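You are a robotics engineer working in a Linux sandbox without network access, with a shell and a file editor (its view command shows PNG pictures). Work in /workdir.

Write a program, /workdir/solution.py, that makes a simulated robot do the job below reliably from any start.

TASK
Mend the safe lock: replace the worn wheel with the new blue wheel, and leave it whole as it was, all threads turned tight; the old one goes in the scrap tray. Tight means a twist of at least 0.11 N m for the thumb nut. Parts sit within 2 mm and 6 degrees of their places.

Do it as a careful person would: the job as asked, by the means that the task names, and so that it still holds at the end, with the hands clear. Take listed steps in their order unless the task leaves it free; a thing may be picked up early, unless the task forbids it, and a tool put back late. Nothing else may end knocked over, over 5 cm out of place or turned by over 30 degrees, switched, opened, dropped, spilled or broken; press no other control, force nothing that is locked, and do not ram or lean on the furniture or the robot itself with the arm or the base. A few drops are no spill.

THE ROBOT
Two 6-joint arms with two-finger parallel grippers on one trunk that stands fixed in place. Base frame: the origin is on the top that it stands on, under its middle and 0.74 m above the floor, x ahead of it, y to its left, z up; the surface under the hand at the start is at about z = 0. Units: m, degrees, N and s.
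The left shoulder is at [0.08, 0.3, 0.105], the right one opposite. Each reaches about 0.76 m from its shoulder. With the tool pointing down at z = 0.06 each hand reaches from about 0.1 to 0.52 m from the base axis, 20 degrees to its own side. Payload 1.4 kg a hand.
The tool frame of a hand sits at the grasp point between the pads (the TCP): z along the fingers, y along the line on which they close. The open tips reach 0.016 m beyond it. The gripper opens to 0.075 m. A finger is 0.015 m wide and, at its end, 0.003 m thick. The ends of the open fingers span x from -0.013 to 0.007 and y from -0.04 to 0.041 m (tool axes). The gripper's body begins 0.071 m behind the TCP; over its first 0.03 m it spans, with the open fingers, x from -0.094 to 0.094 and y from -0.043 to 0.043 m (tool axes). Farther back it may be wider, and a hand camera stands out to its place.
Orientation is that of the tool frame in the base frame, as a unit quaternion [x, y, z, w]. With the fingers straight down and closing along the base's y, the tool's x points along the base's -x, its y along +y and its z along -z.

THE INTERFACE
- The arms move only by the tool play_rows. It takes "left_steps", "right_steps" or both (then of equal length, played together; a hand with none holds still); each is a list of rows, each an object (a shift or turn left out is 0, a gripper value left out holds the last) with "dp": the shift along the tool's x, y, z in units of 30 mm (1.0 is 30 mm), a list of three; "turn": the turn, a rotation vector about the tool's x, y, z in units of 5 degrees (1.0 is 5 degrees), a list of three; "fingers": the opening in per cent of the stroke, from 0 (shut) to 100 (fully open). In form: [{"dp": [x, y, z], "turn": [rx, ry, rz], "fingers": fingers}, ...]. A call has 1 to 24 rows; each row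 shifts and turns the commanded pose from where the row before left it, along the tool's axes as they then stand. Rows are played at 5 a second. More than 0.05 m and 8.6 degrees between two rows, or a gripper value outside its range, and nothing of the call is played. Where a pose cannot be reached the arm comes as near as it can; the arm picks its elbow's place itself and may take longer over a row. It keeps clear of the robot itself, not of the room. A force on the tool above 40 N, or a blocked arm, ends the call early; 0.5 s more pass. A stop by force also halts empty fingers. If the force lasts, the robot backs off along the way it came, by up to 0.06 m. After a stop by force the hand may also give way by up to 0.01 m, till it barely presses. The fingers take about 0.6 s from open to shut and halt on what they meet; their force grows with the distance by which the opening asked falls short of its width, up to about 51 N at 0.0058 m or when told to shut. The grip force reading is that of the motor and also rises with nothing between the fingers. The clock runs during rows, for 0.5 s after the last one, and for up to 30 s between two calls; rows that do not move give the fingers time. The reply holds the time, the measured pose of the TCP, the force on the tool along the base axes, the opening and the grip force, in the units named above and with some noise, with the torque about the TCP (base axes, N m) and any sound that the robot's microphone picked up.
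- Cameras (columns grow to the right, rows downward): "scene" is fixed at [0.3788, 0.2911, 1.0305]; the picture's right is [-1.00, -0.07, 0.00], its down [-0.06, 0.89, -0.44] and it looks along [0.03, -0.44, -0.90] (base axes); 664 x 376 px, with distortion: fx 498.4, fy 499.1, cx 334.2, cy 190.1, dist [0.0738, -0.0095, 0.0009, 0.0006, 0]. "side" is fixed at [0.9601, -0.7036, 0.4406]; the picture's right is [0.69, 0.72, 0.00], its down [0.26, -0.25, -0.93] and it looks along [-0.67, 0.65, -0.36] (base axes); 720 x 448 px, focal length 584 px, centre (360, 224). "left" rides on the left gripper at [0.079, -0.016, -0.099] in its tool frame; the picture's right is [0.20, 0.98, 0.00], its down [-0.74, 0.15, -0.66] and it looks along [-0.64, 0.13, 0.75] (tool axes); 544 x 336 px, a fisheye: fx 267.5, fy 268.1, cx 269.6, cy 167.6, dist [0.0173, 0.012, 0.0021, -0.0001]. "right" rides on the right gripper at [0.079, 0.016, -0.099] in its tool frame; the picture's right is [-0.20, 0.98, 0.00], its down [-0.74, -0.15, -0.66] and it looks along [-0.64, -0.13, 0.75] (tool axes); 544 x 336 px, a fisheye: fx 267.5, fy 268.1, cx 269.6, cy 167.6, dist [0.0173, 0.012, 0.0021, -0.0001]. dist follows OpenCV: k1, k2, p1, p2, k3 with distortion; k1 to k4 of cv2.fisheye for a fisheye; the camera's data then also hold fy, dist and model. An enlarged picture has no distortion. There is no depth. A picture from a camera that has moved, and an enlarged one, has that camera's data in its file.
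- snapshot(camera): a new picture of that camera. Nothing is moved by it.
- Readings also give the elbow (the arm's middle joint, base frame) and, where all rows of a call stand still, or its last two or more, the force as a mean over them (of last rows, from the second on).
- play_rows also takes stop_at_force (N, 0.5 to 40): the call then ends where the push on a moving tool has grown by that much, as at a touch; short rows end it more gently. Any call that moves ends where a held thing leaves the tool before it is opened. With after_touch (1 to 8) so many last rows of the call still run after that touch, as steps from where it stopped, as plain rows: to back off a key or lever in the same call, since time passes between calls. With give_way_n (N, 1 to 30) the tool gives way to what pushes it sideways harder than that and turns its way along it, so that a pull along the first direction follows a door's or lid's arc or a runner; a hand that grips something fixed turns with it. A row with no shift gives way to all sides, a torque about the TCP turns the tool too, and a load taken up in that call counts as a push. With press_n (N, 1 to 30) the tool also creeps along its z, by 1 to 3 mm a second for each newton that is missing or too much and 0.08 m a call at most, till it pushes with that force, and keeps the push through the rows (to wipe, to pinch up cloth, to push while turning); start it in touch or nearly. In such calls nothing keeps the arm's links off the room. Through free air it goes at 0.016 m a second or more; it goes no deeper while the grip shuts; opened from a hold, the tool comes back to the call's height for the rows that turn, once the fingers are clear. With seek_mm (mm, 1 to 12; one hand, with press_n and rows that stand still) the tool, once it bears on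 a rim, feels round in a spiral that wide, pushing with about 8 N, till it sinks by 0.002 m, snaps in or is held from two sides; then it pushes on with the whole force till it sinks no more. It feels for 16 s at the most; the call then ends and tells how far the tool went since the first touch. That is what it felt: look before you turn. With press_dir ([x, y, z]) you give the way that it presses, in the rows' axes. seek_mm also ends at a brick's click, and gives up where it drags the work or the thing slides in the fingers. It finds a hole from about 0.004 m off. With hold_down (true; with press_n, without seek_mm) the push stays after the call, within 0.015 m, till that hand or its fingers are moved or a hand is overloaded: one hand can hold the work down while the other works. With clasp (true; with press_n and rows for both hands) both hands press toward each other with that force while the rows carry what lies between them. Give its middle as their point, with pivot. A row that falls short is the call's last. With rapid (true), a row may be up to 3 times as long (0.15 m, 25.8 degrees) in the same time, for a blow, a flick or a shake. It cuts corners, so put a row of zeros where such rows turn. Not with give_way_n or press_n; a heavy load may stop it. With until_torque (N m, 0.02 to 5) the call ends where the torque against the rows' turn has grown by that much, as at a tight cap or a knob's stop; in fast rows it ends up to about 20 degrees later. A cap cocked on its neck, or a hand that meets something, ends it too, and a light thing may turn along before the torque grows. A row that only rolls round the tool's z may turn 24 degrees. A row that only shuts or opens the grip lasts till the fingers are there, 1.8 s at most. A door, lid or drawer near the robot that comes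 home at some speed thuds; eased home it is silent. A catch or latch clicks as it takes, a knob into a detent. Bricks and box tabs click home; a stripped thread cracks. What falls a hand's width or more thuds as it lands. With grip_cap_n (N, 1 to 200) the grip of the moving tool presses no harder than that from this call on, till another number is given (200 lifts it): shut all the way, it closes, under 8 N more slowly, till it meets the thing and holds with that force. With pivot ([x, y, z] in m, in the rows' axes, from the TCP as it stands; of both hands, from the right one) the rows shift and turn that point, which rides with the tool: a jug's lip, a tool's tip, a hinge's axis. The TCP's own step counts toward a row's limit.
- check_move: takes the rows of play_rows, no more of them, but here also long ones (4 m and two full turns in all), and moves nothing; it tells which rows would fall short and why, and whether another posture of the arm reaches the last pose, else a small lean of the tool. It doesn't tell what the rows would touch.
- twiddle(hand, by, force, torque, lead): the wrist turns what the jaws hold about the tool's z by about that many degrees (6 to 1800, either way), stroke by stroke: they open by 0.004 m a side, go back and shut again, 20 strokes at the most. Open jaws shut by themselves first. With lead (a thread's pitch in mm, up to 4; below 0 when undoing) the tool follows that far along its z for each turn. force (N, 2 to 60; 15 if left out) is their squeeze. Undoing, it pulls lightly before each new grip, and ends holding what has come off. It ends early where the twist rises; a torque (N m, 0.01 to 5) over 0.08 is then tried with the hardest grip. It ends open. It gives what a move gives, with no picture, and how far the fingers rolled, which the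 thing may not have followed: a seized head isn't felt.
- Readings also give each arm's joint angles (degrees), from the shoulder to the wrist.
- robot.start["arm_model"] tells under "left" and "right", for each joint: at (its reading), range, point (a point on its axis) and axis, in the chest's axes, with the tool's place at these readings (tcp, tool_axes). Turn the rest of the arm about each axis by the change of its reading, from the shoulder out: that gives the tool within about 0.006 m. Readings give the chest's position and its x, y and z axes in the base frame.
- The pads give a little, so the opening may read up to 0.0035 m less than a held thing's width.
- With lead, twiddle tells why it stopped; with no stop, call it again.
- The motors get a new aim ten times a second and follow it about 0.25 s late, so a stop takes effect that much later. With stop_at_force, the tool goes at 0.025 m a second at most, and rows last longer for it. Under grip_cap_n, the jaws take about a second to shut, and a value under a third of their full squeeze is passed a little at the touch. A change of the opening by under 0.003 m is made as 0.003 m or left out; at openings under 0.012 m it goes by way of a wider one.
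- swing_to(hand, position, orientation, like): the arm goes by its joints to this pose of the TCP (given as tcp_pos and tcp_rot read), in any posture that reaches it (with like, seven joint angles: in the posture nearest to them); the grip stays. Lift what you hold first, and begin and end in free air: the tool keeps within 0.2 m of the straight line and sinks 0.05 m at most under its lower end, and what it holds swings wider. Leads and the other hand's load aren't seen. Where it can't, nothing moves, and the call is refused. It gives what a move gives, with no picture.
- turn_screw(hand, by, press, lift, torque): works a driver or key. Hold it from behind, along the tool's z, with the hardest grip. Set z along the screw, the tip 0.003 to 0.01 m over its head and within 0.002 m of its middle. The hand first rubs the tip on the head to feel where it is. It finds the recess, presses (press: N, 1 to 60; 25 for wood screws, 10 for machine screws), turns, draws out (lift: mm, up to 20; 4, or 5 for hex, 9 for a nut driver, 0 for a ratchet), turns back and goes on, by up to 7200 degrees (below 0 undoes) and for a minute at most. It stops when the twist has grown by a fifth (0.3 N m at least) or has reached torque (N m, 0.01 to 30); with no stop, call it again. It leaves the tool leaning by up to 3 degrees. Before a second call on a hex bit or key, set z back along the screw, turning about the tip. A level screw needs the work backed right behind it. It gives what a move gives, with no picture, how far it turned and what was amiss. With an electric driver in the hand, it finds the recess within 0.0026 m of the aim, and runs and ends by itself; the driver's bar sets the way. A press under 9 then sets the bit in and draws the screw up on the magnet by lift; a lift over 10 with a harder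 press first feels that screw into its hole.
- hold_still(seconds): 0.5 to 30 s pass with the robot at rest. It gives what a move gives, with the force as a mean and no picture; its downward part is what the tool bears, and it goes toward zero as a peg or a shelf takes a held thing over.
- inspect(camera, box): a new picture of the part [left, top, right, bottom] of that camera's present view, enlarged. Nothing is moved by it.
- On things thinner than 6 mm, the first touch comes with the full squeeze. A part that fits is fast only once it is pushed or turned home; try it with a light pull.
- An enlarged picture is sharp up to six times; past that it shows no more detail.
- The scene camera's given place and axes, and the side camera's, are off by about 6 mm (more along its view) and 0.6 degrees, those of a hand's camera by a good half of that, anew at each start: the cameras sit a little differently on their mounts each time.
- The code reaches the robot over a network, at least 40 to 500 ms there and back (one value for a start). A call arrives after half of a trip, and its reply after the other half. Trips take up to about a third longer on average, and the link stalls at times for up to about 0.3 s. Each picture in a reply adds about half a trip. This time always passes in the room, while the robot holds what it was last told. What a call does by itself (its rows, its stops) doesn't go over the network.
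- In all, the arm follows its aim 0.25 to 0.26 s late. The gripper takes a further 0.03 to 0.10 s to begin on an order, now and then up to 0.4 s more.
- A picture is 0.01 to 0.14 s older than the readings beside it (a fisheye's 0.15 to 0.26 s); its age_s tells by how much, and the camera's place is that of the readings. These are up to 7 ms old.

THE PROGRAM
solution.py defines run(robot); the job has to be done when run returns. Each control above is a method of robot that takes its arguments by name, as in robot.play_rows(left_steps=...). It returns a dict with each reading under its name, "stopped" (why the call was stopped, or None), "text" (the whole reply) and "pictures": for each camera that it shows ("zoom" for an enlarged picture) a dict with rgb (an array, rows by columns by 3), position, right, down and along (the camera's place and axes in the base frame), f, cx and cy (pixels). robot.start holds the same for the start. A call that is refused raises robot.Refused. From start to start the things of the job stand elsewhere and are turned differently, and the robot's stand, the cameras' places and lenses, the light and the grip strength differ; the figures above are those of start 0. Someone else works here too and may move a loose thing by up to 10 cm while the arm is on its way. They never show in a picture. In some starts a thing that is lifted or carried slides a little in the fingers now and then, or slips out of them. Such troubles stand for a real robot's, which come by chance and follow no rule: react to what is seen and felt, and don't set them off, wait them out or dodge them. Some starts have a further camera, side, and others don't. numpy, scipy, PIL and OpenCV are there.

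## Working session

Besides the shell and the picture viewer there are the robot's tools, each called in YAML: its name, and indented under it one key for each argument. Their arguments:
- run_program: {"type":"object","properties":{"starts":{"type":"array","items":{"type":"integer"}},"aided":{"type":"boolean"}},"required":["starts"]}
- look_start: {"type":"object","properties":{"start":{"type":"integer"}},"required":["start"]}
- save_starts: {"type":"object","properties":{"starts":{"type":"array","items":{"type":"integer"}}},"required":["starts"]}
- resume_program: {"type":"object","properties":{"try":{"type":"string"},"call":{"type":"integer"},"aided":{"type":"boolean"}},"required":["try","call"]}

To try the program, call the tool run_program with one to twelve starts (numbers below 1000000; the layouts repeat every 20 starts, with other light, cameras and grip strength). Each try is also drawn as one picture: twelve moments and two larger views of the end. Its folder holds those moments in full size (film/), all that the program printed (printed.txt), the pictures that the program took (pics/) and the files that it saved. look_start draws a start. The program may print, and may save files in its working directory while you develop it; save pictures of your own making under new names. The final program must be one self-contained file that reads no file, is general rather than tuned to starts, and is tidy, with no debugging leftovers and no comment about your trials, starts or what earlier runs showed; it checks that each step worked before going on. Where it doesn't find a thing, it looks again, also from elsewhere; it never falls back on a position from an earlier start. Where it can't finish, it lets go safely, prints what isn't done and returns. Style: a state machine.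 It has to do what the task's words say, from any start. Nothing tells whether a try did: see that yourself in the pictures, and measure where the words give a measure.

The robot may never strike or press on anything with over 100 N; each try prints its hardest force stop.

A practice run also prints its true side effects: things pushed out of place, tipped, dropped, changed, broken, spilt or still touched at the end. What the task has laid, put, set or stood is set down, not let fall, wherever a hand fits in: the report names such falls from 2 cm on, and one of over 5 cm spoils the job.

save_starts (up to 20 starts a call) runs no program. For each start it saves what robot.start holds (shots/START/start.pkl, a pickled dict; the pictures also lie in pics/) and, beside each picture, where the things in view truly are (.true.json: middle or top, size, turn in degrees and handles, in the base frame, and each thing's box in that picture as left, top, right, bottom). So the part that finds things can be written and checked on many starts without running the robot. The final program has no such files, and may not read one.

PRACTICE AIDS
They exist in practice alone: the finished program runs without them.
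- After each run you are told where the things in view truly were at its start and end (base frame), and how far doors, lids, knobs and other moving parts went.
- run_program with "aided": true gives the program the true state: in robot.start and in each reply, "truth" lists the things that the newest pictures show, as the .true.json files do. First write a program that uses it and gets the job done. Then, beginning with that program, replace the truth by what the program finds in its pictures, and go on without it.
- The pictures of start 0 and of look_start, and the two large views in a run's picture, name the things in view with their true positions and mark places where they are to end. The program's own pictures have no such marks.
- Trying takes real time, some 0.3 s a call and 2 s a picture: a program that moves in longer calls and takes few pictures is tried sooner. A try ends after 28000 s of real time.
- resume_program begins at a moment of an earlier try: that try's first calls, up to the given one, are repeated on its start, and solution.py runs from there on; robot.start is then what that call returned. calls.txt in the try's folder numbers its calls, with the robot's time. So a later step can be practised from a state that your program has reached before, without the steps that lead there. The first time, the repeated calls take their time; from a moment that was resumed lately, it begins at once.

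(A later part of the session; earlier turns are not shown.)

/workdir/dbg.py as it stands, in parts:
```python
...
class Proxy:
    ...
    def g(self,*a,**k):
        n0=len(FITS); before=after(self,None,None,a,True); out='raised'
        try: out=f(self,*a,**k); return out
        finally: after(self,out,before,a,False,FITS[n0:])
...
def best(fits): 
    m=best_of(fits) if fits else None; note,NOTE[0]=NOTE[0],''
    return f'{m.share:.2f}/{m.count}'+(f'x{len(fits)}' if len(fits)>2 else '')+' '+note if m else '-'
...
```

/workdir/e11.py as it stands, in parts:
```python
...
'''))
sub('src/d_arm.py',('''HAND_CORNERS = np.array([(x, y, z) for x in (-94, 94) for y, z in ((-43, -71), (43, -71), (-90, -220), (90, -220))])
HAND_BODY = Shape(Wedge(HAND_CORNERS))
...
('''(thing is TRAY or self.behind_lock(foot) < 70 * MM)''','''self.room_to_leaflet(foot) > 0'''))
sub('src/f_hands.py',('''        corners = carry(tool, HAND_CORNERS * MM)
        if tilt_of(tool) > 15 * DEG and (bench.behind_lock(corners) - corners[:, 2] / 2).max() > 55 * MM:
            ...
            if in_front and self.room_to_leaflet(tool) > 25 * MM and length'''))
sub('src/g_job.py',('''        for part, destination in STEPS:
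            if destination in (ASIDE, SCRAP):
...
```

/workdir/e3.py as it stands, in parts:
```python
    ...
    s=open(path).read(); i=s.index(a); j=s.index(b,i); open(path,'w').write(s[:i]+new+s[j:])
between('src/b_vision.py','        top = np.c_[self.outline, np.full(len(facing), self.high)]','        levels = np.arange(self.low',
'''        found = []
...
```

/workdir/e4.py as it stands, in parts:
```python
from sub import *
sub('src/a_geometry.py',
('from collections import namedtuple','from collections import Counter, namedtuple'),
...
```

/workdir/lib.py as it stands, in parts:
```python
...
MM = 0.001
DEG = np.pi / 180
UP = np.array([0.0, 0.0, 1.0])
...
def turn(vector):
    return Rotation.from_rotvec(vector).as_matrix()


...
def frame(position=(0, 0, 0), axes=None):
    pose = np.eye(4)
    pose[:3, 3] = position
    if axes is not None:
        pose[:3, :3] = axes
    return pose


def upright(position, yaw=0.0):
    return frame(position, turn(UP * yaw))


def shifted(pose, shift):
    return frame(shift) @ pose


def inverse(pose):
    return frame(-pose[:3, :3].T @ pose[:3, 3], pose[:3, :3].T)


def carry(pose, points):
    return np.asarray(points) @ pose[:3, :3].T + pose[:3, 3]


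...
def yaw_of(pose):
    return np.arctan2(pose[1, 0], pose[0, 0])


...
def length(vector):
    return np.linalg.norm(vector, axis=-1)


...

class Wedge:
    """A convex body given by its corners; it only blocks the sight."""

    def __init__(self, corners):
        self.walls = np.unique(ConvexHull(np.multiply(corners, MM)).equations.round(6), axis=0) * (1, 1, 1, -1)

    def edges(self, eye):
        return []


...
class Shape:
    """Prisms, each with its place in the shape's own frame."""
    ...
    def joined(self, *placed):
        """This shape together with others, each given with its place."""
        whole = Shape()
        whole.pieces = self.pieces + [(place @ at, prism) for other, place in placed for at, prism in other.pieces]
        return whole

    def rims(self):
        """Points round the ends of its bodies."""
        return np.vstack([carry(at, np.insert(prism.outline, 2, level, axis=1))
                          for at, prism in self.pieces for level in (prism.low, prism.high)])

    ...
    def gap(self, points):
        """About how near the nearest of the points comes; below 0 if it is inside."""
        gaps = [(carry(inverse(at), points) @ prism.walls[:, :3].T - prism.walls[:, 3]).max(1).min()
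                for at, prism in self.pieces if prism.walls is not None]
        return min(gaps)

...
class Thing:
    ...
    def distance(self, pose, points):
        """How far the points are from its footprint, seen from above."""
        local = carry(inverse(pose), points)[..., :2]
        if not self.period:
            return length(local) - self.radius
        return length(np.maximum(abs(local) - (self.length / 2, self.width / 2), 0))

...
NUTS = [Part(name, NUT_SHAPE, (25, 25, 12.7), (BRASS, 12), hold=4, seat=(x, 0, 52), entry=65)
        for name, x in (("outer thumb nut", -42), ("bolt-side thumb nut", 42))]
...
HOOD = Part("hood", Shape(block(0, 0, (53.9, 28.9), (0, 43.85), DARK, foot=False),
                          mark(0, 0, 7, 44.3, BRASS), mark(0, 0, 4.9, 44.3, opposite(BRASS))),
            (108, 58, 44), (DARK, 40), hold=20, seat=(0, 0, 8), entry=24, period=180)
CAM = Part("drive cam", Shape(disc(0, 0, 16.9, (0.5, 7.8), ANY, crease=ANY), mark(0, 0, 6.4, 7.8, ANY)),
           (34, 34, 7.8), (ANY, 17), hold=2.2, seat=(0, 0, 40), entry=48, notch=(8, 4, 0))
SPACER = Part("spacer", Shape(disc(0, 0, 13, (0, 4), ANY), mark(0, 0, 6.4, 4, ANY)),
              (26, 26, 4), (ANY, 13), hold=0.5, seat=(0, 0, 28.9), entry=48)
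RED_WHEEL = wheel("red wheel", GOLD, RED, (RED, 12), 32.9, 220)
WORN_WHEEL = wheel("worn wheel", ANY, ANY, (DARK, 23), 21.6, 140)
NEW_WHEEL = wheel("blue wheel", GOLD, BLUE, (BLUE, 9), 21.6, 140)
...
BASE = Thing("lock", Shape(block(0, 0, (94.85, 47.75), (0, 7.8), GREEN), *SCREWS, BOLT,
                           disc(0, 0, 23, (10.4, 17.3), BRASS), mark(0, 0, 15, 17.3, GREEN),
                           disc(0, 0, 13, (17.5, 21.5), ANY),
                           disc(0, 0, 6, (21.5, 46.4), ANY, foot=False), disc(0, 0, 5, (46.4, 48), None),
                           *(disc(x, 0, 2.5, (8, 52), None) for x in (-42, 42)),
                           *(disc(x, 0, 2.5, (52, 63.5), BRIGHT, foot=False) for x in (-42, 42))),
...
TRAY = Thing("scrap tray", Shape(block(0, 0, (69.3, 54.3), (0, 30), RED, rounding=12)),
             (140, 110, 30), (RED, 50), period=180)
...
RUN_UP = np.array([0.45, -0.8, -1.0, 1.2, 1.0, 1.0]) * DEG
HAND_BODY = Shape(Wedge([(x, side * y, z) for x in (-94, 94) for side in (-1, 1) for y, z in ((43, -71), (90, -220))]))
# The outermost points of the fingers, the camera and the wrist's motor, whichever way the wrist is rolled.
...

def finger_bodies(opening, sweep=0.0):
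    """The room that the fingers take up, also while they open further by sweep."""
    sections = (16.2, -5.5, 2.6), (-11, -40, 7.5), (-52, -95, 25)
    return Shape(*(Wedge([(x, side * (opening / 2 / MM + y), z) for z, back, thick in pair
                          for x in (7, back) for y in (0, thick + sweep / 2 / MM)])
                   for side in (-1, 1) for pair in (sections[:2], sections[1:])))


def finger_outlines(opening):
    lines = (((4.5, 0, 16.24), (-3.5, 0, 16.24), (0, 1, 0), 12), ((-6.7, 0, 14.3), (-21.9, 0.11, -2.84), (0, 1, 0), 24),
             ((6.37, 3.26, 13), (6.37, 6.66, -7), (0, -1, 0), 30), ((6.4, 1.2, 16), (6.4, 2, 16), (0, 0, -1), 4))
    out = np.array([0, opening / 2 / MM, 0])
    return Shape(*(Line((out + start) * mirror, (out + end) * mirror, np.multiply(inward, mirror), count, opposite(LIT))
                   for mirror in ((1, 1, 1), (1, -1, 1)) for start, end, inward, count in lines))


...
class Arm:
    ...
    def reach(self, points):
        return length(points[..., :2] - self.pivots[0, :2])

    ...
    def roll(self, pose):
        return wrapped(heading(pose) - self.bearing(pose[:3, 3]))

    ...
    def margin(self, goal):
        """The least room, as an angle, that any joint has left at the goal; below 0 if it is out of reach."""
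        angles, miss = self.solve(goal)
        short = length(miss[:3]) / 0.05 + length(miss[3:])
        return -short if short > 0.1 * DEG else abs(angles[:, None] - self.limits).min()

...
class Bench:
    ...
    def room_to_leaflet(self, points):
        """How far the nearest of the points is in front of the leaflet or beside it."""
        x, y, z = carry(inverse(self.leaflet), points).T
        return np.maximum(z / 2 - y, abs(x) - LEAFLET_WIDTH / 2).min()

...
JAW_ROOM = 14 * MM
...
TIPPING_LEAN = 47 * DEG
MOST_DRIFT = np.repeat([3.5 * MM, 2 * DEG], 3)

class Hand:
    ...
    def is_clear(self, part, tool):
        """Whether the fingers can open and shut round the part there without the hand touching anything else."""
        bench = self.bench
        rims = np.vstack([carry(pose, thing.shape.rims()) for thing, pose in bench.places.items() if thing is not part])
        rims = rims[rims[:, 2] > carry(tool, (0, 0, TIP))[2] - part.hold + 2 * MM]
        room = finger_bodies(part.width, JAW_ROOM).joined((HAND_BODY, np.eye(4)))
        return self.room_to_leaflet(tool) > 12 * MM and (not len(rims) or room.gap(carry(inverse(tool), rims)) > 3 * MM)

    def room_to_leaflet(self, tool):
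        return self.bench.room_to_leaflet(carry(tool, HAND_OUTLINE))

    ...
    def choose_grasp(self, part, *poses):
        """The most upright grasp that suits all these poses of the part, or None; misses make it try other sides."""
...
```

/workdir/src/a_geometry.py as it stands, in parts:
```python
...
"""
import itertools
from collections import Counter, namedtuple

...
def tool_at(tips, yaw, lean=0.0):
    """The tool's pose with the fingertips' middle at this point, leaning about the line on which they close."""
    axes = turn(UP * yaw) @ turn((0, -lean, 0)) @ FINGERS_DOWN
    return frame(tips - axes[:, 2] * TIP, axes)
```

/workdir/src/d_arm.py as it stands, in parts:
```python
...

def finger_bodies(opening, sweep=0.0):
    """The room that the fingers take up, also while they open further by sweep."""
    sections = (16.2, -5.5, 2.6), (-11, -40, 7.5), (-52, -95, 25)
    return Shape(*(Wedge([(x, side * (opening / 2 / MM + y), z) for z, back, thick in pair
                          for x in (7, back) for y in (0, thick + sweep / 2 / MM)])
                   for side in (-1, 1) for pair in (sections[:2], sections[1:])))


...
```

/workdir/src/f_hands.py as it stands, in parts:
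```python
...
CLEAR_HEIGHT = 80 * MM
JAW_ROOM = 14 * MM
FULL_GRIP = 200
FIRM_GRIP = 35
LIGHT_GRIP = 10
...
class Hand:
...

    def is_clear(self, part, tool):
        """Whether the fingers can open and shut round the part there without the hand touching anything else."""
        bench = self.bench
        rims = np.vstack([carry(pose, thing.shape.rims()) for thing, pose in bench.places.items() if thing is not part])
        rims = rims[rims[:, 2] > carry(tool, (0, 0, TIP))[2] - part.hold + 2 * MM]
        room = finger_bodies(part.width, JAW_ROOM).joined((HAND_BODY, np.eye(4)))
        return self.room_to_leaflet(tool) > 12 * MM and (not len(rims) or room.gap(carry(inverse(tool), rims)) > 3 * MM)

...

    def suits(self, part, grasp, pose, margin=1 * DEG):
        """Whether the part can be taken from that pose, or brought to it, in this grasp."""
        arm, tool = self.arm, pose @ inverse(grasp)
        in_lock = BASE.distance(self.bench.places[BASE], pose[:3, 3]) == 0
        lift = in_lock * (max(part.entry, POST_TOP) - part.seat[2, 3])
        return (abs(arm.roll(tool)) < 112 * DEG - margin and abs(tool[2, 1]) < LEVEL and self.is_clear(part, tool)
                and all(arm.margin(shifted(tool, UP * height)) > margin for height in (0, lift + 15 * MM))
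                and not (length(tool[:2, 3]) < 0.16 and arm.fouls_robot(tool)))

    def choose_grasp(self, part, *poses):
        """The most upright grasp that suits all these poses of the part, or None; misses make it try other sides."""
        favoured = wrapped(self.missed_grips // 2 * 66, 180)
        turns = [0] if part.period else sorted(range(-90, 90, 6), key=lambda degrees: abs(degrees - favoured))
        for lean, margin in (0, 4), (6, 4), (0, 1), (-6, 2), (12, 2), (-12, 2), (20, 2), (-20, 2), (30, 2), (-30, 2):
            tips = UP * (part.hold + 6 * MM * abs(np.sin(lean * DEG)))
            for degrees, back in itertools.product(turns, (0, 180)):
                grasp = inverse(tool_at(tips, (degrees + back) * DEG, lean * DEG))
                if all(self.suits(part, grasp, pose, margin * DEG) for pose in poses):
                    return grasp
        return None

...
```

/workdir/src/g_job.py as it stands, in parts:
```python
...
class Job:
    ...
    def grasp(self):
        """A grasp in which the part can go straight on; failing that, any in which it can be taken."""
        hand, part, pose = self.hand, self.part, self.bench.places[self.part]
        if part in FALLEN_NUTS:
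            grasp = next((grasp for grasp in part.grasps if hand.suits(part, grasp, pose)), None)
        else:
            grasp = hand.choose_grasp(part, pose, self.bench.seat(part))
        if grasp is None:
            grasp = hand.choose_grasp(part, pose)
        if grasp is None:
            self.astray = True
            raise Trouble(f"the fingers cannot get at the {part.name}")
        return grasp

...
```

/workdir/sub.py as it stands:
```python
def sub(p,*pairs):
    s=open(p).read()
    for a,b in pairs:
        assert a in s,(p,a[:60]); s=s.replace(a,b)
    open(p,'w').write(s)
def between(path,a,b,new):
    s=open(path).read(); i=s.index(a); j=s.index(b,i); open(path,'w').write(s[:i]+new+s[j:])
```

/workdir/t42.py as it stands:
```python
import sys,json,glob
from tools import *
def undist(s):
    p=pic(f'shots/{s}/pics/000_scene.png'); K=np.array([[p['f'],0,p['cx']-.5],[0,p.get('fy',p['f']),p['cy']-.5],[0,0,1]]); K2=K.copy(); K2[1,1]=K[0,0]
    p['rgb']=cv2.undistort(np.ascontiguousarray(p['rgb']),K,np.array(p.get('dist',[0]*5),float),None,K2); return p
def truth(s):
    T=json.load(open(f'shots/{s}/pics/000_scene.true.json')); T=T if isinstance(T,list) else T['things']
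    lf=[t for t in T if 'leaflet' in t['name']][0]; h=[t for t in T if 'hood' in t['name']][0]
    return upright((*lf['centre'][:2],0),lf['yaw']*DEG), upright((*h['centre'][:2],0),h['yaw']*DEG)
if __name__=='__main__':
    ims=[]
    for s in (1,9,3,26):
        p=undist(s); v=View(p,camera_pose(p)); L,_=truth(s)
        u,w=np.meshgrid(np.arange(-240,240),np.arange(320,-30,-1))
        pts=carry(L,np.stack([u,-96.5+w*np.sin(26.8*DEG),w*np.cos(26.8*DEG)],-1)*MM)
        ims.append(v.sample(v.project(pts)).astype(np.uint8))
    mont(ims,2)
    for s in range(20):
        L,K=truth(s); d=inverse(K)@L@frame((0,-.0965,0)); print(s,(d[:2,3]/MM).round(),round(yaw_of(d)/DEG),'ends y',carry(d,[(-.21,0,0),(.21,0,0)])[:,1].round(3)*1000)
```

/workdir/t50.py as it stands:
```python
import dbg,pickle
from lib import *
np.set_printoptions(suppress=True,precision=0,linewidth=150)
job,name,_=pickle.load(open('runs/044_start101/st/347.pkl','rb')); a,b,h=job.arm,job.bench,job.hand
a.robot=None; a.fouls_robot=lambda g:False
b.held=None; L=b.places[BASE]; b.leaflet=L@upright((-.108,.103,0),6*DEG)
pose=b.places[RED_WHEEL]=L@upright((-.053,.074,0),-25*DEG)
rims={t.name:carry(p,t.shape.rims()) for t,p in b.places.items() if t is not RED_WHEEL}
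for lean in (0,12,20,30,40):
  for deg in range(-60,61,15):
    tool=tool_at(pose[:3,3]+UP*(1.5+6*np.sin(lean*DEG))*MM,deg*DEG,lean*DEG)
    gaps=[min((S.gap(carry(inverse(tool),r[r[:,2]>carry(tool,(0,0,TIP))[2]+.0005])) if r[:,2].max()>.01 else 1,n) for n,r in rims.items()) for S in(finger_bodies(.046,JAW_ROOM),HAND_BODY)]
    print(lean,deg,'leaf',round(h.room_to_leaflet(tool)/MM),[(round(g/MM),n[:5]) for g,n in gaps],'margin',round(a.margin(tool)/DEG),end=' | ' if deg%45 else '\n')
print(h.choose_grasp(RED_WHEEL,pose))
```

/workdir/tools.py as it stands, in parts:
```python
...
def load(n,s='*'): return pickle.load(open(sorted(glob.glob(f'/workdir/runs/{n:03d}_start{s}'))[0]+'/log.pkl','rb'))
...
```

View /workdir/v/m.png

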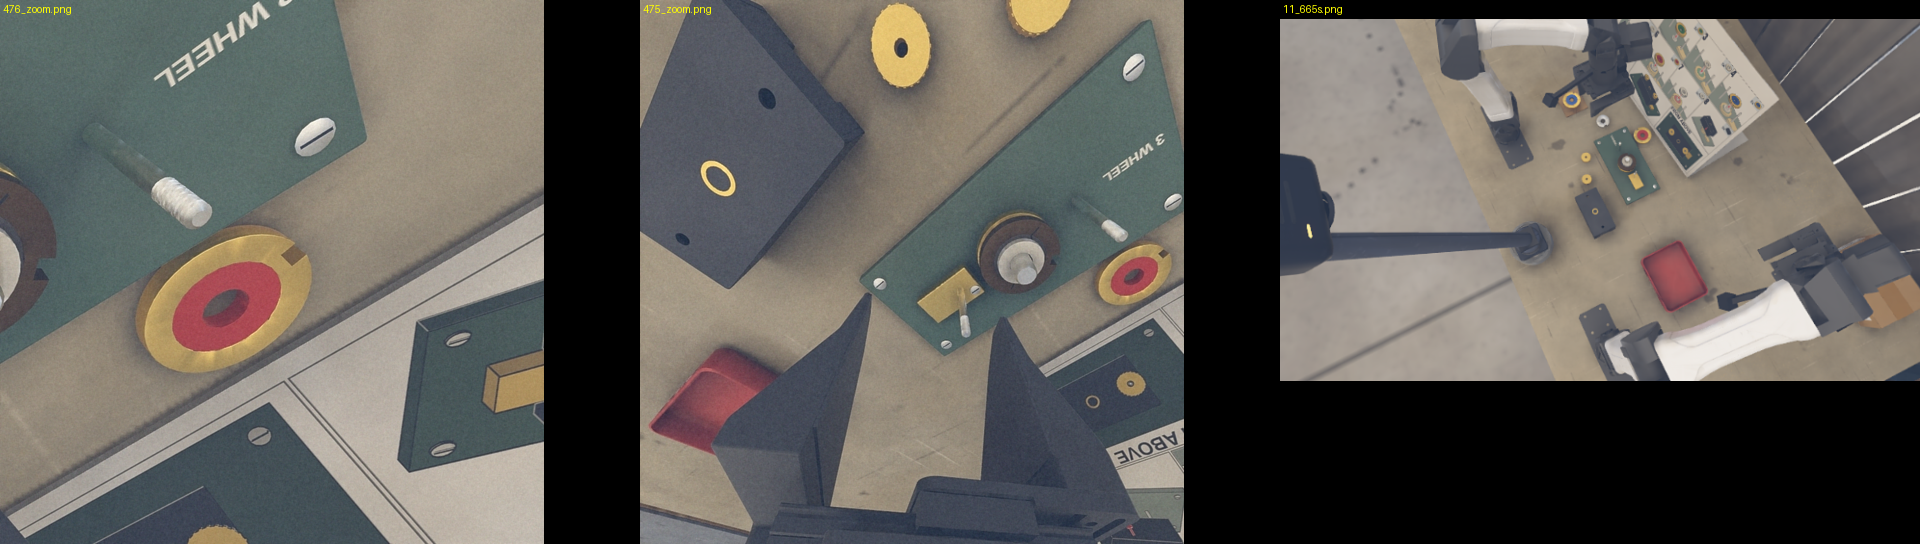

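```bash
cd /workdir; cp lib.py old/lib_047.py; cat > e12.py <<'E'
from sub import sub,between
s=open('src/d_arm.py').read()
a=s.index('HAND_BODY = '); b=s.index('def finger_bodies')
s=s[:a]+'''# Corners of the hand in mm: its body up to the wrist's motor, whichever way that is rolled; the camera on its stalk.
BODY_CORNERS = np.r_[list(itertools.product((-100, -42, 15), (-46, 46), (-71,))),
                     turn(UP * np.arange(16)[:, None] * 22.5 * DEG) @ (100, 0, 0) + (-44, 0, -150)]
CAMERA_CORNERS = np.r_[list(itertools.product((68, 108), (-34, 34), (-89, -128))), [(0, 0, -120)]]
HAND_BODY = Shape(Wedge(BODY_CORNERS), Wedge(CAMERA_CORNERS))


'''+s[b:]
open('src/d_arm.py','w').write(s)
sub('src/d_arm.py',('''class Wedge''','''class Wedge''')) if 0 else None
sub('src/b_vision.py',('''        self.walls = np.unique(ConvexHull(np.multiply(corners, MM)).equations.round(6), axis=0) * (1, 1, 1, -1)
''','''        self.corners = np.multiply(corners, MM)
        self.walls = np.unique(ConvexHull(self.corners).equations.round(6), axis=0) * (1, 1, 1, -1)
'''))
sub('src/d_arm.py',('''def finger_outlines(''','''def hand_bodies(opening, sweep=0.0):
    return finger_bodies(opening, sweep).joined((HAND_BODY, np.eye(4)))


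def finger_outlines('''))
sub('src/f_hands.py',('''MOST_DRIFT =''','''HAND_OUTLINE = np.vstack([wedge.corners for _, wedge in hand_bodies(NEW_WHEEL.width, JAW_ROOM).pieces])
MOST_DRIFT ='''),
('''        room = finger_bodies(part.width, JAW_ROOM).joined((HAND_BODY, np.eye(4)))
''','''        room = hand_bodies(part.width, JAW_ROOM)
'''))
E
python3 e12.py; ./build.sh; cat > t51.py <<'E'
import sys,glob,re,time
import dbg,pickle
from lib import *
from t42 import truth
rng=np.random.default_rng(int(sys.argv[1])); N=int(sys.argv[2]); bad=[]; tot=Counter()
def state(run):
    m=re.findall(r'\[approach worn wheel\] t=\d+ call=(\d+)',open(f'runs/{run}/log.txt').read())[0]
    return f'runs/{run}/st/{m}.pkl'
S={'A':state('044_start103'),0:state('044_start120'),6:state('044_start126'),15:state('044_start115'),16:state('044_start116')}
while sum(tot.values())<N:
    s=int(rng.integers(20)); job,_,_=pickle.load(open(S.get(s,S['A']),'rb')); a,b,h=job.arm,job.bench,job.hand
    a.fouls_robot=lambda g:length(g[:2,3])<.13; L,K=truth(s); b.leaflet=b.places[BASE]@inverse(K)@L@frame((0,-.094,0))
    part=[NUTS[0],HOOD,CAM,RED_WHEEL,SPACER,NEW_WHEEL,WORN_WHEEL][rng.integers(7)]; home=b.places.pop(part)[:3,3]*(1,1,0); b.seated.discard(part)
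    if part is WORN_WHEEL: home=b.places[TRAY][:3,3]*(1,1,0)
    lock=b.places[BASE][:3,3]
    mode='drop' if part is WORN_WHEEL or rng.random()<.6 else 'move'
    p=(lock+(home-lock)*rng.random()**2+np.r_[rng.normal(0,.035,2),0]) if mode=='drop' else home+turn(UP*rng.random()*6.3)@(rng.uniform(.04,.1),0,0)
    pose=upright(p,yaw_of(b.places[BASE])+rng.normal(0,.4)); rim=carry(pose,part.shape.rims()); ok=b.room_to_leaflet(rim)>0 and length(p[:2])>.07+part.radius
    onplate=BASE.distance(b.places[BASE],p)==0
    if onplate: pose=shifted(pose,UP*.008); rim=rim+UP*.008
    for t,q in b.places.items():
        if t is BASE and onplate: ok&=mode=='drop' and BASE.shape.gap(carry(inverse(q),rim+UP*.002))>0 and part.shape.gap(carry(inverse(pose),carry(q,BASE.shape.rims())-UP*.002))>0
        elif t not in b.seated: ok&=t.distance(q,rim).min()>(0 if mode=='drop' else .005)
    if not ok: continue
    b.places[part]=pose; tot[mode]+=1
    if h.choose_grasp(part,pose) is None:
        q=carry(inverse(b.places[BASE]),pose[:3,3]); print(mode,s,part.name,(q/MM).round(),'leaf',round(b.room_to_leaflet(rim)/MM),'reach',round(a.reach(p)/MM),'axis',round(length(p[:2])/MM),flush=True)
print(tot)
E
(timeout 500 python3 t51.py 1 250 > /tmp/a.txt 2>&1 &  timeout 500 python3 t51.py 2 250 > /tmp/b.txt 2>&1; wait); cat /tmp/a.txt /tmp/b.txt
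```

```text
drop 0 spacer [-27.  29.   8.] leaf 55 reach 399 axis 351
drop 2 spacer [-33. -21.   8.] leaf 119 reach 284 axis 316
move 16 drive cam [119.  41.   0.] leaf 13 reach 356 axis 369
drop 6 outer thumb nut [ 28. -26.   8.] leaf 99 reach 408 axis 356
drop 7 drive cam [-35. -22.   8.] leaf 175 reach 282 axis 316
drop 4 spacer [-30. -32.   8.] leaf 136 reach 278 axis 305
Counter({'drop': 145, 'move': 105})
drop 12 outer thumb nut [ 27. -28.   8.] leaf 199 reach 319 axis 290
drop 7 drive cam [-34. -21.   8.] leaf 174 reach 284 axis 317
drop 14 outer thumb nut [-29. -30.   8.] leaf 147 reach 279 axis 306
move 4 spacer [-67. -66.   0.] leaf 163 reach 228 axis 293
drop 6 outer thumb nut [32. 31.  8.] leaf 45 reach 452 axis 362
drop 14 spacer [-24. -32.   8.] leaf 147 reach 281 axis 302
drop 6 drive cam [-27.  35.   8.] leaf 20 reach 419 axis 304
drop 8 spacer [-30. -29.   8.] leaf 146 reach 280 axis 308
drop 0 hood [ 62. -47.   8.] leaf 86 reach 427 axis 450
drop 8 outer thumb nut [-37. -16.   8.] leaf 137 reach 287 axis 323
drop 6 spacer [-116.  -27.    0.] leaf 61 reach 319 axis 212
Counter({'drop': 147, 'move': 103})
```

```bash
cd /workdir; python3 - <<'E'
s=open('t51.py').read()
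s=s.replace("""flush=True)
""","""end=' ',flush=True)
        R=np.vstack([carry(q,t.shape.rims()) for t,q in b.places.items() if t is not part]); R=R[R[:,2]>pose[2,3]+.0025]; R=R[length(R-p)<.2]; out=[]
        for jaw,w,hold in((.014,part.width,part.hold),(.007,part.width,part.hold),(0,0,part.height)):
            B=hand_bodies(w,jaw); best=[]
            for lean in (0,10,20,30,40,-10,-20):
                for deg in range(0,360,8):
                    tool=tool_at(pose[:3,3]+UP*hold,deg*DEG,lean*DEG)
                    if abs(a.roll(tool))<111*DEG: best.append((min(B.gap(carry(inverse(tool),R)),h.room_to_leaflet(tool)-.005),lean,deg,tool))
            g,lean,deg,_=next(x for x in sorted(best,key=lambda x:-x[0]) if a.margin(x[3])>DEG)
            out.append(f'{g/MM:.1f}(l{lean})')
        print(*out,flush=True)
""")
open('t52.py','w').write(s)
E
(timeout 560 python3 t52.py 1 250 > /tmp/a.txt 2>&1 &  timeout 560 python3 t52.py 2 250 > /tmp/b.txt 2>&1; wait); cat /tmp/a.txt /tmp/b.txt
```

```text
drop 0 spacer [-27.  29.   8.] leaf 55 reach 399 axis 351 1.5(l10) 1.5(l10) 9.4(l10)
drop 2 spacer [-33. -21.   8.] leaf 119 reach 284 axis 316 -0.7(l40) -0.3(l40) 10.4(l0)
move 16 drive cam [119.  41.   0.] leaf 13 reach 356 axis 369 1.9(l30) 2.7(l30) 10.5(l30)
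drop 6 outer thumb nut [ 28. -26.   8.] leaf 99 reach 408 axis 356 2.1(l40) 2.1(l40) 10.1(l40)
drop 7 drive cam [-35. -22.   8.] leaf 175 reach 282 axis 316 0.8(l40) 1.1(l40) 13.3(l-10)
drop 4 spacer [-30. -32.   8.] leaf 136 reach 278 axis 305 7.9(l40) 7.9(l40) 14.6(l0)
Counter({'drop': 145, 'move': 105})
drop 12 outer thumb nut [ 27. -28.   8.] leaf 199 reach 319 axis 290 -0.1(l0) 1.2(l0) 11.7(l40)
drop 7 drive cam [-34. -21.   8.] leaf 174 reach 284 axis 317 -0.2(l40) -0.2(l40) 11.7(l-10)
drop 14 outer thumb nut [-29. -30.   8.] leaf 147 reach 279 axis 306 7.2(l40) 7.2(l40) 15.0(l-10)
move 4 spacer [-67. -66.   0.] leaf 163 reach 228 axis 293 2.2(l20) 2.3(l20) 11.9(l30)
drop 6 outer thumb nut [32. 31.  8.] leaf 45 reach 452 axis 362 -0.3(l10) 0.4(l10) 11.8(l0)
drop 14 spacer [-24. -32.   8.] leaf 147 reach 281 axis 302 6.6(l40) 6.6(l40) 11.1(l0)
drop 6 drive cam [-27.  35.   8.] leaf 20 reach 419 axis 304 1.1(l20) 1.1(l20) 5.8(l20)
drop 8 spacer [-30. -29.   8.] leaf 146 reach 280 axis 308 4.9(l40) 4.9(l40) 12.7(l-10)
drop 0 hood [ 62. -47.   8.] leaf 86 reach 427 axis 450 22.8(l20) 25.6(l30) 41.9(l40)
drop 8 outer thumb nut [-37. -16.   8.] leaf 137 reach 287 axis 323 -1.3(l40) -0.4(l-20) 11.3(l-10)
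drop 6 spacer [-116.  -27.    0.] leaf 61 reach 319 axis 212 1.9(l20) 2.7(l20) 11.2(l30)
Counter({'drop': 147, 'move': 103})
```

```bash
cd /workdir; cat > e13.py <<'E'
from sub import sub,between
sub('src/f_hands.py',('''    def is_clear(self, part, tool):
        """Whether the fingers can open and shut round the part there without the hand touching anything else."""
''','''    def is_clear(self, part, tool, gap=GAP):
        """Whether the fingers can open and shut round the part there, with that gap between the hand and all else."""
'''),
('''        room = hand_bodies(part.width, JAW_ROOM)
        return self.room_to_leaflet(tool) > 12 * MM and (not len(rims) or room.gap(carry(inverse(tool), rims)) > 3 * MM)
''','''        return self.room_to_leaflet(tool) > 6 * MM + 2 * gap and (
            not len(rims) or hand_bodies(part.width, JAW_ROOM).gap(carry(inverse(tool), rims)) > gap)
'''),
('''margin=1 * DEG):
        """Whether the part can be taken''','''margin=1 * DEG, gap=GAP):
        """Whether the part can be taken'''),
('''self.is_clear(part, tool)
                and all''','''self.is_clear(part, tool, gap)
                and all'''),
('''def choose_grasp(self, part, *poses):''','''def choose_grasp(self, part, *poses, gap=GAP):'''),
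('''        for lean, margin in (0, 4), (6, 4), (0, 1), (-6, 2), (12, 2), (-12, 2), (20, 2), (-20, 2), (30, 2), (-30, 2):
''','''        for lean, margin in [(0, 4), (6, 4), (0, 1)] + [(lean, 2) for lean in (-6, 12, -12, 20, -20, 30, -30, 40)]:
'''),
('''pose, margin * DEG) for pose in poses)''','''pose, margin * DEG, gap) for pose in poses)'''),
('''JAW_ROOM = 14 * MM
''','''JAW_ROOM = 14 * MM
GAP = 3 * MM
'''))
sub('src/g_job.py',('''failing that, any in which it can be taken."""''','''failing that, any in which it can be taken, however tight."""'''),
('''        if grasp is None:
            grasp = hand.choose_grasp(part, pose)
''','''        for gap in GAP, 0.5 * MM, -2 * MM:
            grasp = hand.choose_grasp(part, pose, gap=gap) if grasp is None else grasp
'''))
sub('src/d_arm.py',('''def finger_bodies(''','''@functools.lru_cache
def finger_bodies('''))
sub('src/a_geometry.py',('''import itertools
''','''import functools
import itertools
'''))
E
python3 e13.py; ./build.sh; python3 t50.py | tail -4; printf '%s\n' "import sys; sys.path.insert(0,'/workdir'); import dbg" "def run(robot): dbg.main(robot)" > solution.py; cp solution.py old/wrapper.py
```

```text
40 60 leaf 10 [(-5, 'lock'), (-11, 'lock')] margin 10 | [[ 1. -1. -0.  0.]
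 [-1. -1.  0.  0.]
 [-0.  0. -1.  0.]
 [ 0.  0.  0.  1.]]
```

run_program:
  starts: [214,208,215,206,205,203,220,236]
  aided: true

```text
start 214: the program ran to its end; ended at 1674 s after 928 calls; force stops 0; side effects: none; picture: runs/048_start214/film.png
truly, at the start (base frame, m): blue wheel middle [0.25, 0.3, 0.016], turned -90.0 degrees; lock hood middle [0.3, 0.08, 0.03], turned -90.0 degrees; thumb nut middle [0.3, 0.122, 0.058], turned -90.0 degrees; thumb nut middle [0.3, 0.038, 0.058], turned -90.0 degrees; scrap top [0.27, -0.22, 0.004], turned -90.0 degrees; scrap tray middle [0.27, -0.22, 0.015], turned -90.0 degrees; leaflet middle [0.504, 0.192, 0.133], turned -76.0 degrees; relocker box middle [0.66, -0.42, 0.035], turned -90.0 degrees; dial ring box middle [0.66, 0.56, 0.055], turned -89.0 degrees
truly, at the end (base frame, m): blue wheel middle [0.3, 0.08, 0.025], turned -90.0 degrees; lock hood middle [0.3, 0.08, 0.03], turned -90.0 degrees; thumb nut middle [0.3, 0.122, 0.058], turned -35.0 degrees; thumb nut middle [0.3, 0.038, 0.058], turned -39.0 degrees; worn wheel middle [0.27, -0.206, 0.008], turned -71.0 degrees; scrap top [0.27, -0.22, 0.004], turned -90.0 degrees; scrap tray middle [0.27, -0.22, 0.015], turned -90.0 degrees; leaflet middle [0.504, 0.192, 0.133], turned -76.0 degrees; relocker box middle [0.66, -0.42, 0.035], turned -90.0 degrees
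END t 1673.5 calls 927

start 208: the program ran to its end; ended at 1459 s after 969 calls; force stops 0; side effects: none; picture: runs/048_start208/film.png
truly, at the start (base frame, m): blue wheel middle [0.25, 0.3, 0.016], turned -90.0 degrees; lock hood middle [0.3, 0.08, 0.03], turned -90.0 degrees; thumb nut middle [0.3, 0.122, 0.058], turned -90.0 degrees; thumb nut middle [0.3, 0.038, 0.058], turned -90.0 degrees; scrap top [0.27, -0.22, 0.004], turned -90.0 degrees; leaflet middle [0.532, 0.163, 0.133], turned -99.0 degrees; scrap tray middle [0.27, -0.22, 0.015], turned -90.0 degrees; relocker box middle [0.66, -0.42, 0.035], turned -90.0 degrees; dial ring box middle [0.66, 0.56, 0.055], turned -89.0 degrees
truly, at the end (base frame, m): blue wheel middle [0.3, 0.08, 0.025], turned -90.0 degrees; lock hood middle [0.3, 0.081, 0.03], turned -90.0 degrees; thumb nut middle [0.3, 0.122, 0.058], turned -40.0 degrees; thumb nut middle [0.3, 0.038, 0.058], turned -42.0 degrees; worn wheel middle [0.269, -0.205, 0.008], turned -69.0 degrees; scrap top [0.27, -0.22, 0.004], turned -90.0 degrees; scrap tray middle [0.27, -0.22, 0.015], turned -90.0 degrees; leaflet middle [0.532, 0.163, 0.133], turned -99.0 degrees; relocker box middle [0.66, -0.42, 0.035], turned -90.0 degrees
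TROUBLE: the fingers missed the outer thumb nut (call 617)
TROUBLE: the outer thumb nut lay elsewhere than expected (call 625)
END t 1458.8 calls 968

start 215: the program ran to its end; ended at 1543 s after 952 calls; force stops 0; side effects: none; picture: runs/048_start215/film.png
truly, at the start (base frame, m): blue wheel middle [0.53, 0.389, 0.016], turned -135.0 degrees; lock hood middle [0.41, 0.198, 0.03], turned -135.0 degrees; thumb nut middle [0.44, 0.228, 0.058], turned -135.0 degrees; thumb nut middle [0.38, 0.168, 0.058], turned -135.0 degrees; scrap top [0.177, 0.007, 0.004], turned -135.0 degrees; relocker box middle [0.311, -0.41, 0.035], turned -135.0 degrees; leaflet middle [0.626, 0.041, 0.133], turned -155.0 degrees; scrap tray middle [0.177, 0.007, 0.015], turned -135.0 degrees
truly, at the end (base frame, m): blue wheel middle [0.41, 0.198, 0.025], turned -136.0 degrees; lock hood middle [0.41, 0.198, 0.03], turned -135.0 degrees; thumb nut middle [0.44, 0.228, 0.058], turned -84.0 degrees; thumb nut middle [0.38, 0.168, 0.058], turned -90.0 degrees; worn wheel middle [0.171, 0.028, 0.008], turned 114.0 degrees; scrap top [0.177, 0.007, 0.004], turned -135.0 degrees; relocker box middle [0.311, -0.41, 0.035], turned -135.0 degrees; scrap tray middle [0.177, 0.007, 0.015], turned -135.0 degrees; leaflet middle [0.626, 0.041, 0.133], turned -155.0 degrees
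END t 1543.0 calls 951

start 206: the program ran to its end; ended at 1930 s after 1248 calls; force stops 0; side effects: none; picture: runs/048_start206/film.png
truly, at the start (base frame, m): blue wheel middle [0.1, -0.05, 0.016], turned 0.0 degrees; lock hood middle [0.32, 0.0, 0.03], turned 0.0 degrees; thumb nut middle [0.278, 0.0, 0.058], turned 0.0 degrees; thumb nut middle [0.362, 0.0, 0.058], turned 0.0 degrees; scrap top [0.62, -0.03, 0.004], turned 0.0 degrees; leaflet middle [0.433, 0.202, 0.133], turned 14.0 degrees; scrap tray middle [0.62, -0.03, 0.015], turned 0.0 degrees
truly, at the end (base frame, m): blue wheel middle [0.32, 0.0, 0.025], turned 0.0 degrees; lock hood middle [0.32, 0.0, 0.03], turned 0.0 degrees; thumb nut middle [0.278, 0.0, 0.058], turned 46.0 degrees; thumb nut middle [0.362, 0.0, 0.058], turned 46.0 degrees; worn wheel middle [0.604, -0.037, 0.008], turned 26.0 degrees; scrap top [0.62, -0.03, 0.004], turned 0.0 degrees; leaflet middle [0.433, 0.202, 0.133], turned 14.0 degrees; scrap tray middle [0.62, -0.03, 0.015], turned 0.0 degrees
TROUBLE: the spacer does not go on (call 652)
TROUBLE: the spacer has to be taken anew (call 665)
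TROUBLE: the hood lay elsewhere than expected (call 791)
END t 1929.8 calls 1247

start 205: the program ran to its end; ended at 1700 s after 1068 calls; force stops 0; side effects: none; picture: runs/048_start205/film.png
truly, at the start (base frame, m): blue wheel middle [0.25, 0.3, 0.016], turned -90.0 degrees; lock hood middle [0.3, 0.08, 0.03], turned -90.0 degrees; thumb nut middle [0.3, 0.122, 0.058], turned -90.0 degrees; thumb nut middle [0.3, 0.038, 0.058], turned -90.0 degrees; scrap top [0.27, -0.22, 0.004], turned -90.0 degrees; leaflet middle [0.497, 0.198, 0.133], turned -84.0 degrees; scrap tray middle [0.27, -0.22, 0.015], turned -90.0 degrees; relocker box middle [0.66, -0.42, 0.035], turned -90.0 degrees; dial ring box middle [0.66, 0.56, 0.055], turned -89.0 degrees
truly, at the end (base frame, m): blue wheel middle [0.3, 0.08, 0.025], turned -90.0 degrees; lock hood middle [0.3, 0.08, 0.03], turned -89.0 degrees; thumb nut middle [0.3, 0.122, 0.058], turned 16.0 degrees; thumb nut middle [0.3, 0.038, 0.058], turned -39.0 degrees; worn wheel middle [0.259, -0.199, 0.008], turned -69.0 degrees; scrap top [0.27, -0.22, 0.004], turned -90.0 degrees; leaflet middle [0.497, 0.198, 0.133], turned -84.0 degrees; scrap tray middle [0.27, -0.22, 0.015], turned -90.0 degrees; relocker box middle [0.66, -0.42, 0.035], turned -90.0 degrees
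TROUBLE: the drive cam lay elsewhere than expected (call 330)
TROUBLE: the arm ended 6 mm from its aim: stopped in row 10 (left hand): the held thing left the tool; the commanded pose is now t
TROUBLE: the thumb nut on its head lay elsewhere than expected (call 629)
TROUBLE: the thumb nut on its head has to be taken anew (call 659)
TROUBLE: the thumb nut on its rim lay elsewhere than expected (call 694)
TROUBLE: the outer thumb nut lay elsewhere than expected (call 726)
END t 1699.9 calls 1067

start 203: the program ran to its end; ended at 1530 s after 985 calls; force stops 0; side effects: none; picture: runs/048_start203/film.png
truly, at the start (base frame, m): blue wheel middle [0.25, 0.3, 0.016], turned -90.0 degrees; lock hood middle [0.3, 0.08, 0.03], turned -90.0 degrees; thumb nut middle [0.3, 0.122, 0.058], turned -90.0 degrees; thumb nut middle [0.3, 0.038, 0.058], turned -90.0 degrees; scrap top [0.27, -0.22, 0.004], turned -90.0 degrees; scrap tray middle [0.27, -0.22, 0.015], turned -90.0 degrees; leaflet middle [0.581, 0.097, 0.133], turned -89.0 degrees; relocker box middle [0.66, -0.42, 0.035], turned -90.0 degrees; dial ring box middle [0.66, 0.56, 0.055], turned -89.0 degrees
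truly, at the end (base frame, m): blue wheel middle [0.3, 0.08, 0.025], turned -90.0 degrees; lock hood middle [0.3, 0.081, 0.03], turned -90.0 degrees; thumb nut middle [0.3, 0.122, 0.058], turned 9.0 degrees; thumb nut middle [0.3, 0.038, 0.058], turned 5.0 degrees; worn wheel middle [0.26, -0.203, 0.008], turned -67.0 degrees; scrap top [0.27, -0.22, 0.004], turned -90.0 degrees; scrap tray middle [0.27, -0.22, 0.015], turned -90.0 degrees; relocker box middle [0.66, -0.42, 0.035], turned -90.0 degrees; leaflet middle [0.581, 0.097, 0.133], turned -89.0 degrees
TROUBLE: the arm ended 48 mm from its aim: stopped in row 6 (left hand): the held thing left the tool; the commanded pose is now t
TROUBLE: the red wheel lay elsewhere than expected (call 362)
END t 1529.7 calls 984

start 220: the program ran to its end; ended at 1527 s after 938 calls; force stops 0; side effects: none; picture: runs/048_start220/film.png
truly, at the start (base frame, m): blue wheel middle [0.15, -0.1, 0.016], turned 0.0 degrees; lock hood middle [0.37, -0.05, 0.03], turned 0.0 degrees; thumb nut middle [0.328, -0.05, 0.058], turned 0.0 degrees; thumb nut middle [0.412, -0.05, 0.058], turned 0.0 degrees; scrap top [0.67, -0.08, 0.004], turned 0.0 degrees; leaflet middle [0.374, 0.134, 0.133], turned -8.0 degrees; scrap tray middle [0.67, -0.08, 0.015], turned 0.0 degrees
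truly, at the end (base frame, m): blue wheel middle [0.37, -0.05, 0.025], turned 0.0 degrees; lock hood middle [0.37, -0.05, 0.03], turned 0.0 degrees; thumb nut middle [0.328, -0.05, 0.058], turned 54.0 degrees; thumb nut middle [0.412, -0.05, 0.058], turned 46.0 degrees; worn wheel middle [0.657, -0.087, 0.008], turned 20.0 degrees; scrap top [0.67, -0.08, 0.004], turned 0.0 degrees; leaflet middle [0.374, 0.134, 0.133], turned -8.0 degrees
TROUBLE: the arm ended 4 mm from its aim: stopped in row 10 (right hand): the held thing left the tool; the commanded pose is now 
TROUBLE: the hood lay elsewhere than expected (call 290)
TROUBLE: the hood lay elsewhere than expected (call 560)
END t 1527.0 calls 937

start 236: the program ran to its end; ended at 1667 s after 944 calls; force stops 0; side effects: none; picture: runs/048_start236/film.png
truly, at the start (base frame, m): blue wheel middle [0.53, 0.389, 0.016], turned -135.0 degrees; lock hood middle [0.41, 0.198, 0.03], turned -135.0 degrees; thumb nut middle [0.44, 0.228, 0.058], turned -135.0 degrees; thumb nut middle [0.38, 0.168, 0.058], turned -135.0 degrees; scrap top [0.177, 0.007, 0.004], turned -135.0 degrees; relocker box middle [0.311, -0.41, 0.035], turned -135.0 degrees; leaflet middle [0.593, 0.109, 0.133], turned -143.0 degrees; scrap tray middle [0.177, 0.007, 0.015], turned -135.0 degrees
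truly, at the end (base frame, m): blue wheel middle [0.41, 0.198, 0.025], turned -135.0 degrees; lock hood middle [0.41, 0.199, 0.03], turned -135.0 degrees; thumb nut middle [0.44, 0.228, 0.058], turned -88.0 degrees; thumb nut middle [0.38, 0.168, 0.058], turned -93.0 degrees; worn wheel middle [0.168, 0.027, 0.008], turned 109.0 degrees; scrap top [0.177, 0.007, 0.004], turned -135.0 degrees; relocker box middle [0.311, -0.41, 0.035], turned -135.0 degrees; scrap tray middle [0.177, 0.007, 0.015], turned -135.0 degrees; leaflet middle [0.594, 0.108, 0.133], turned -143.0 degrees
TROUBLE: the arm ended 7 mm from its aim: stopped in row 6 (left hand): the held thing left the tool; the commanded pose is now th
TROUBLE: the red wheel lay elsewhere than expected (call 353)
END t 1666.7 calls 943
```

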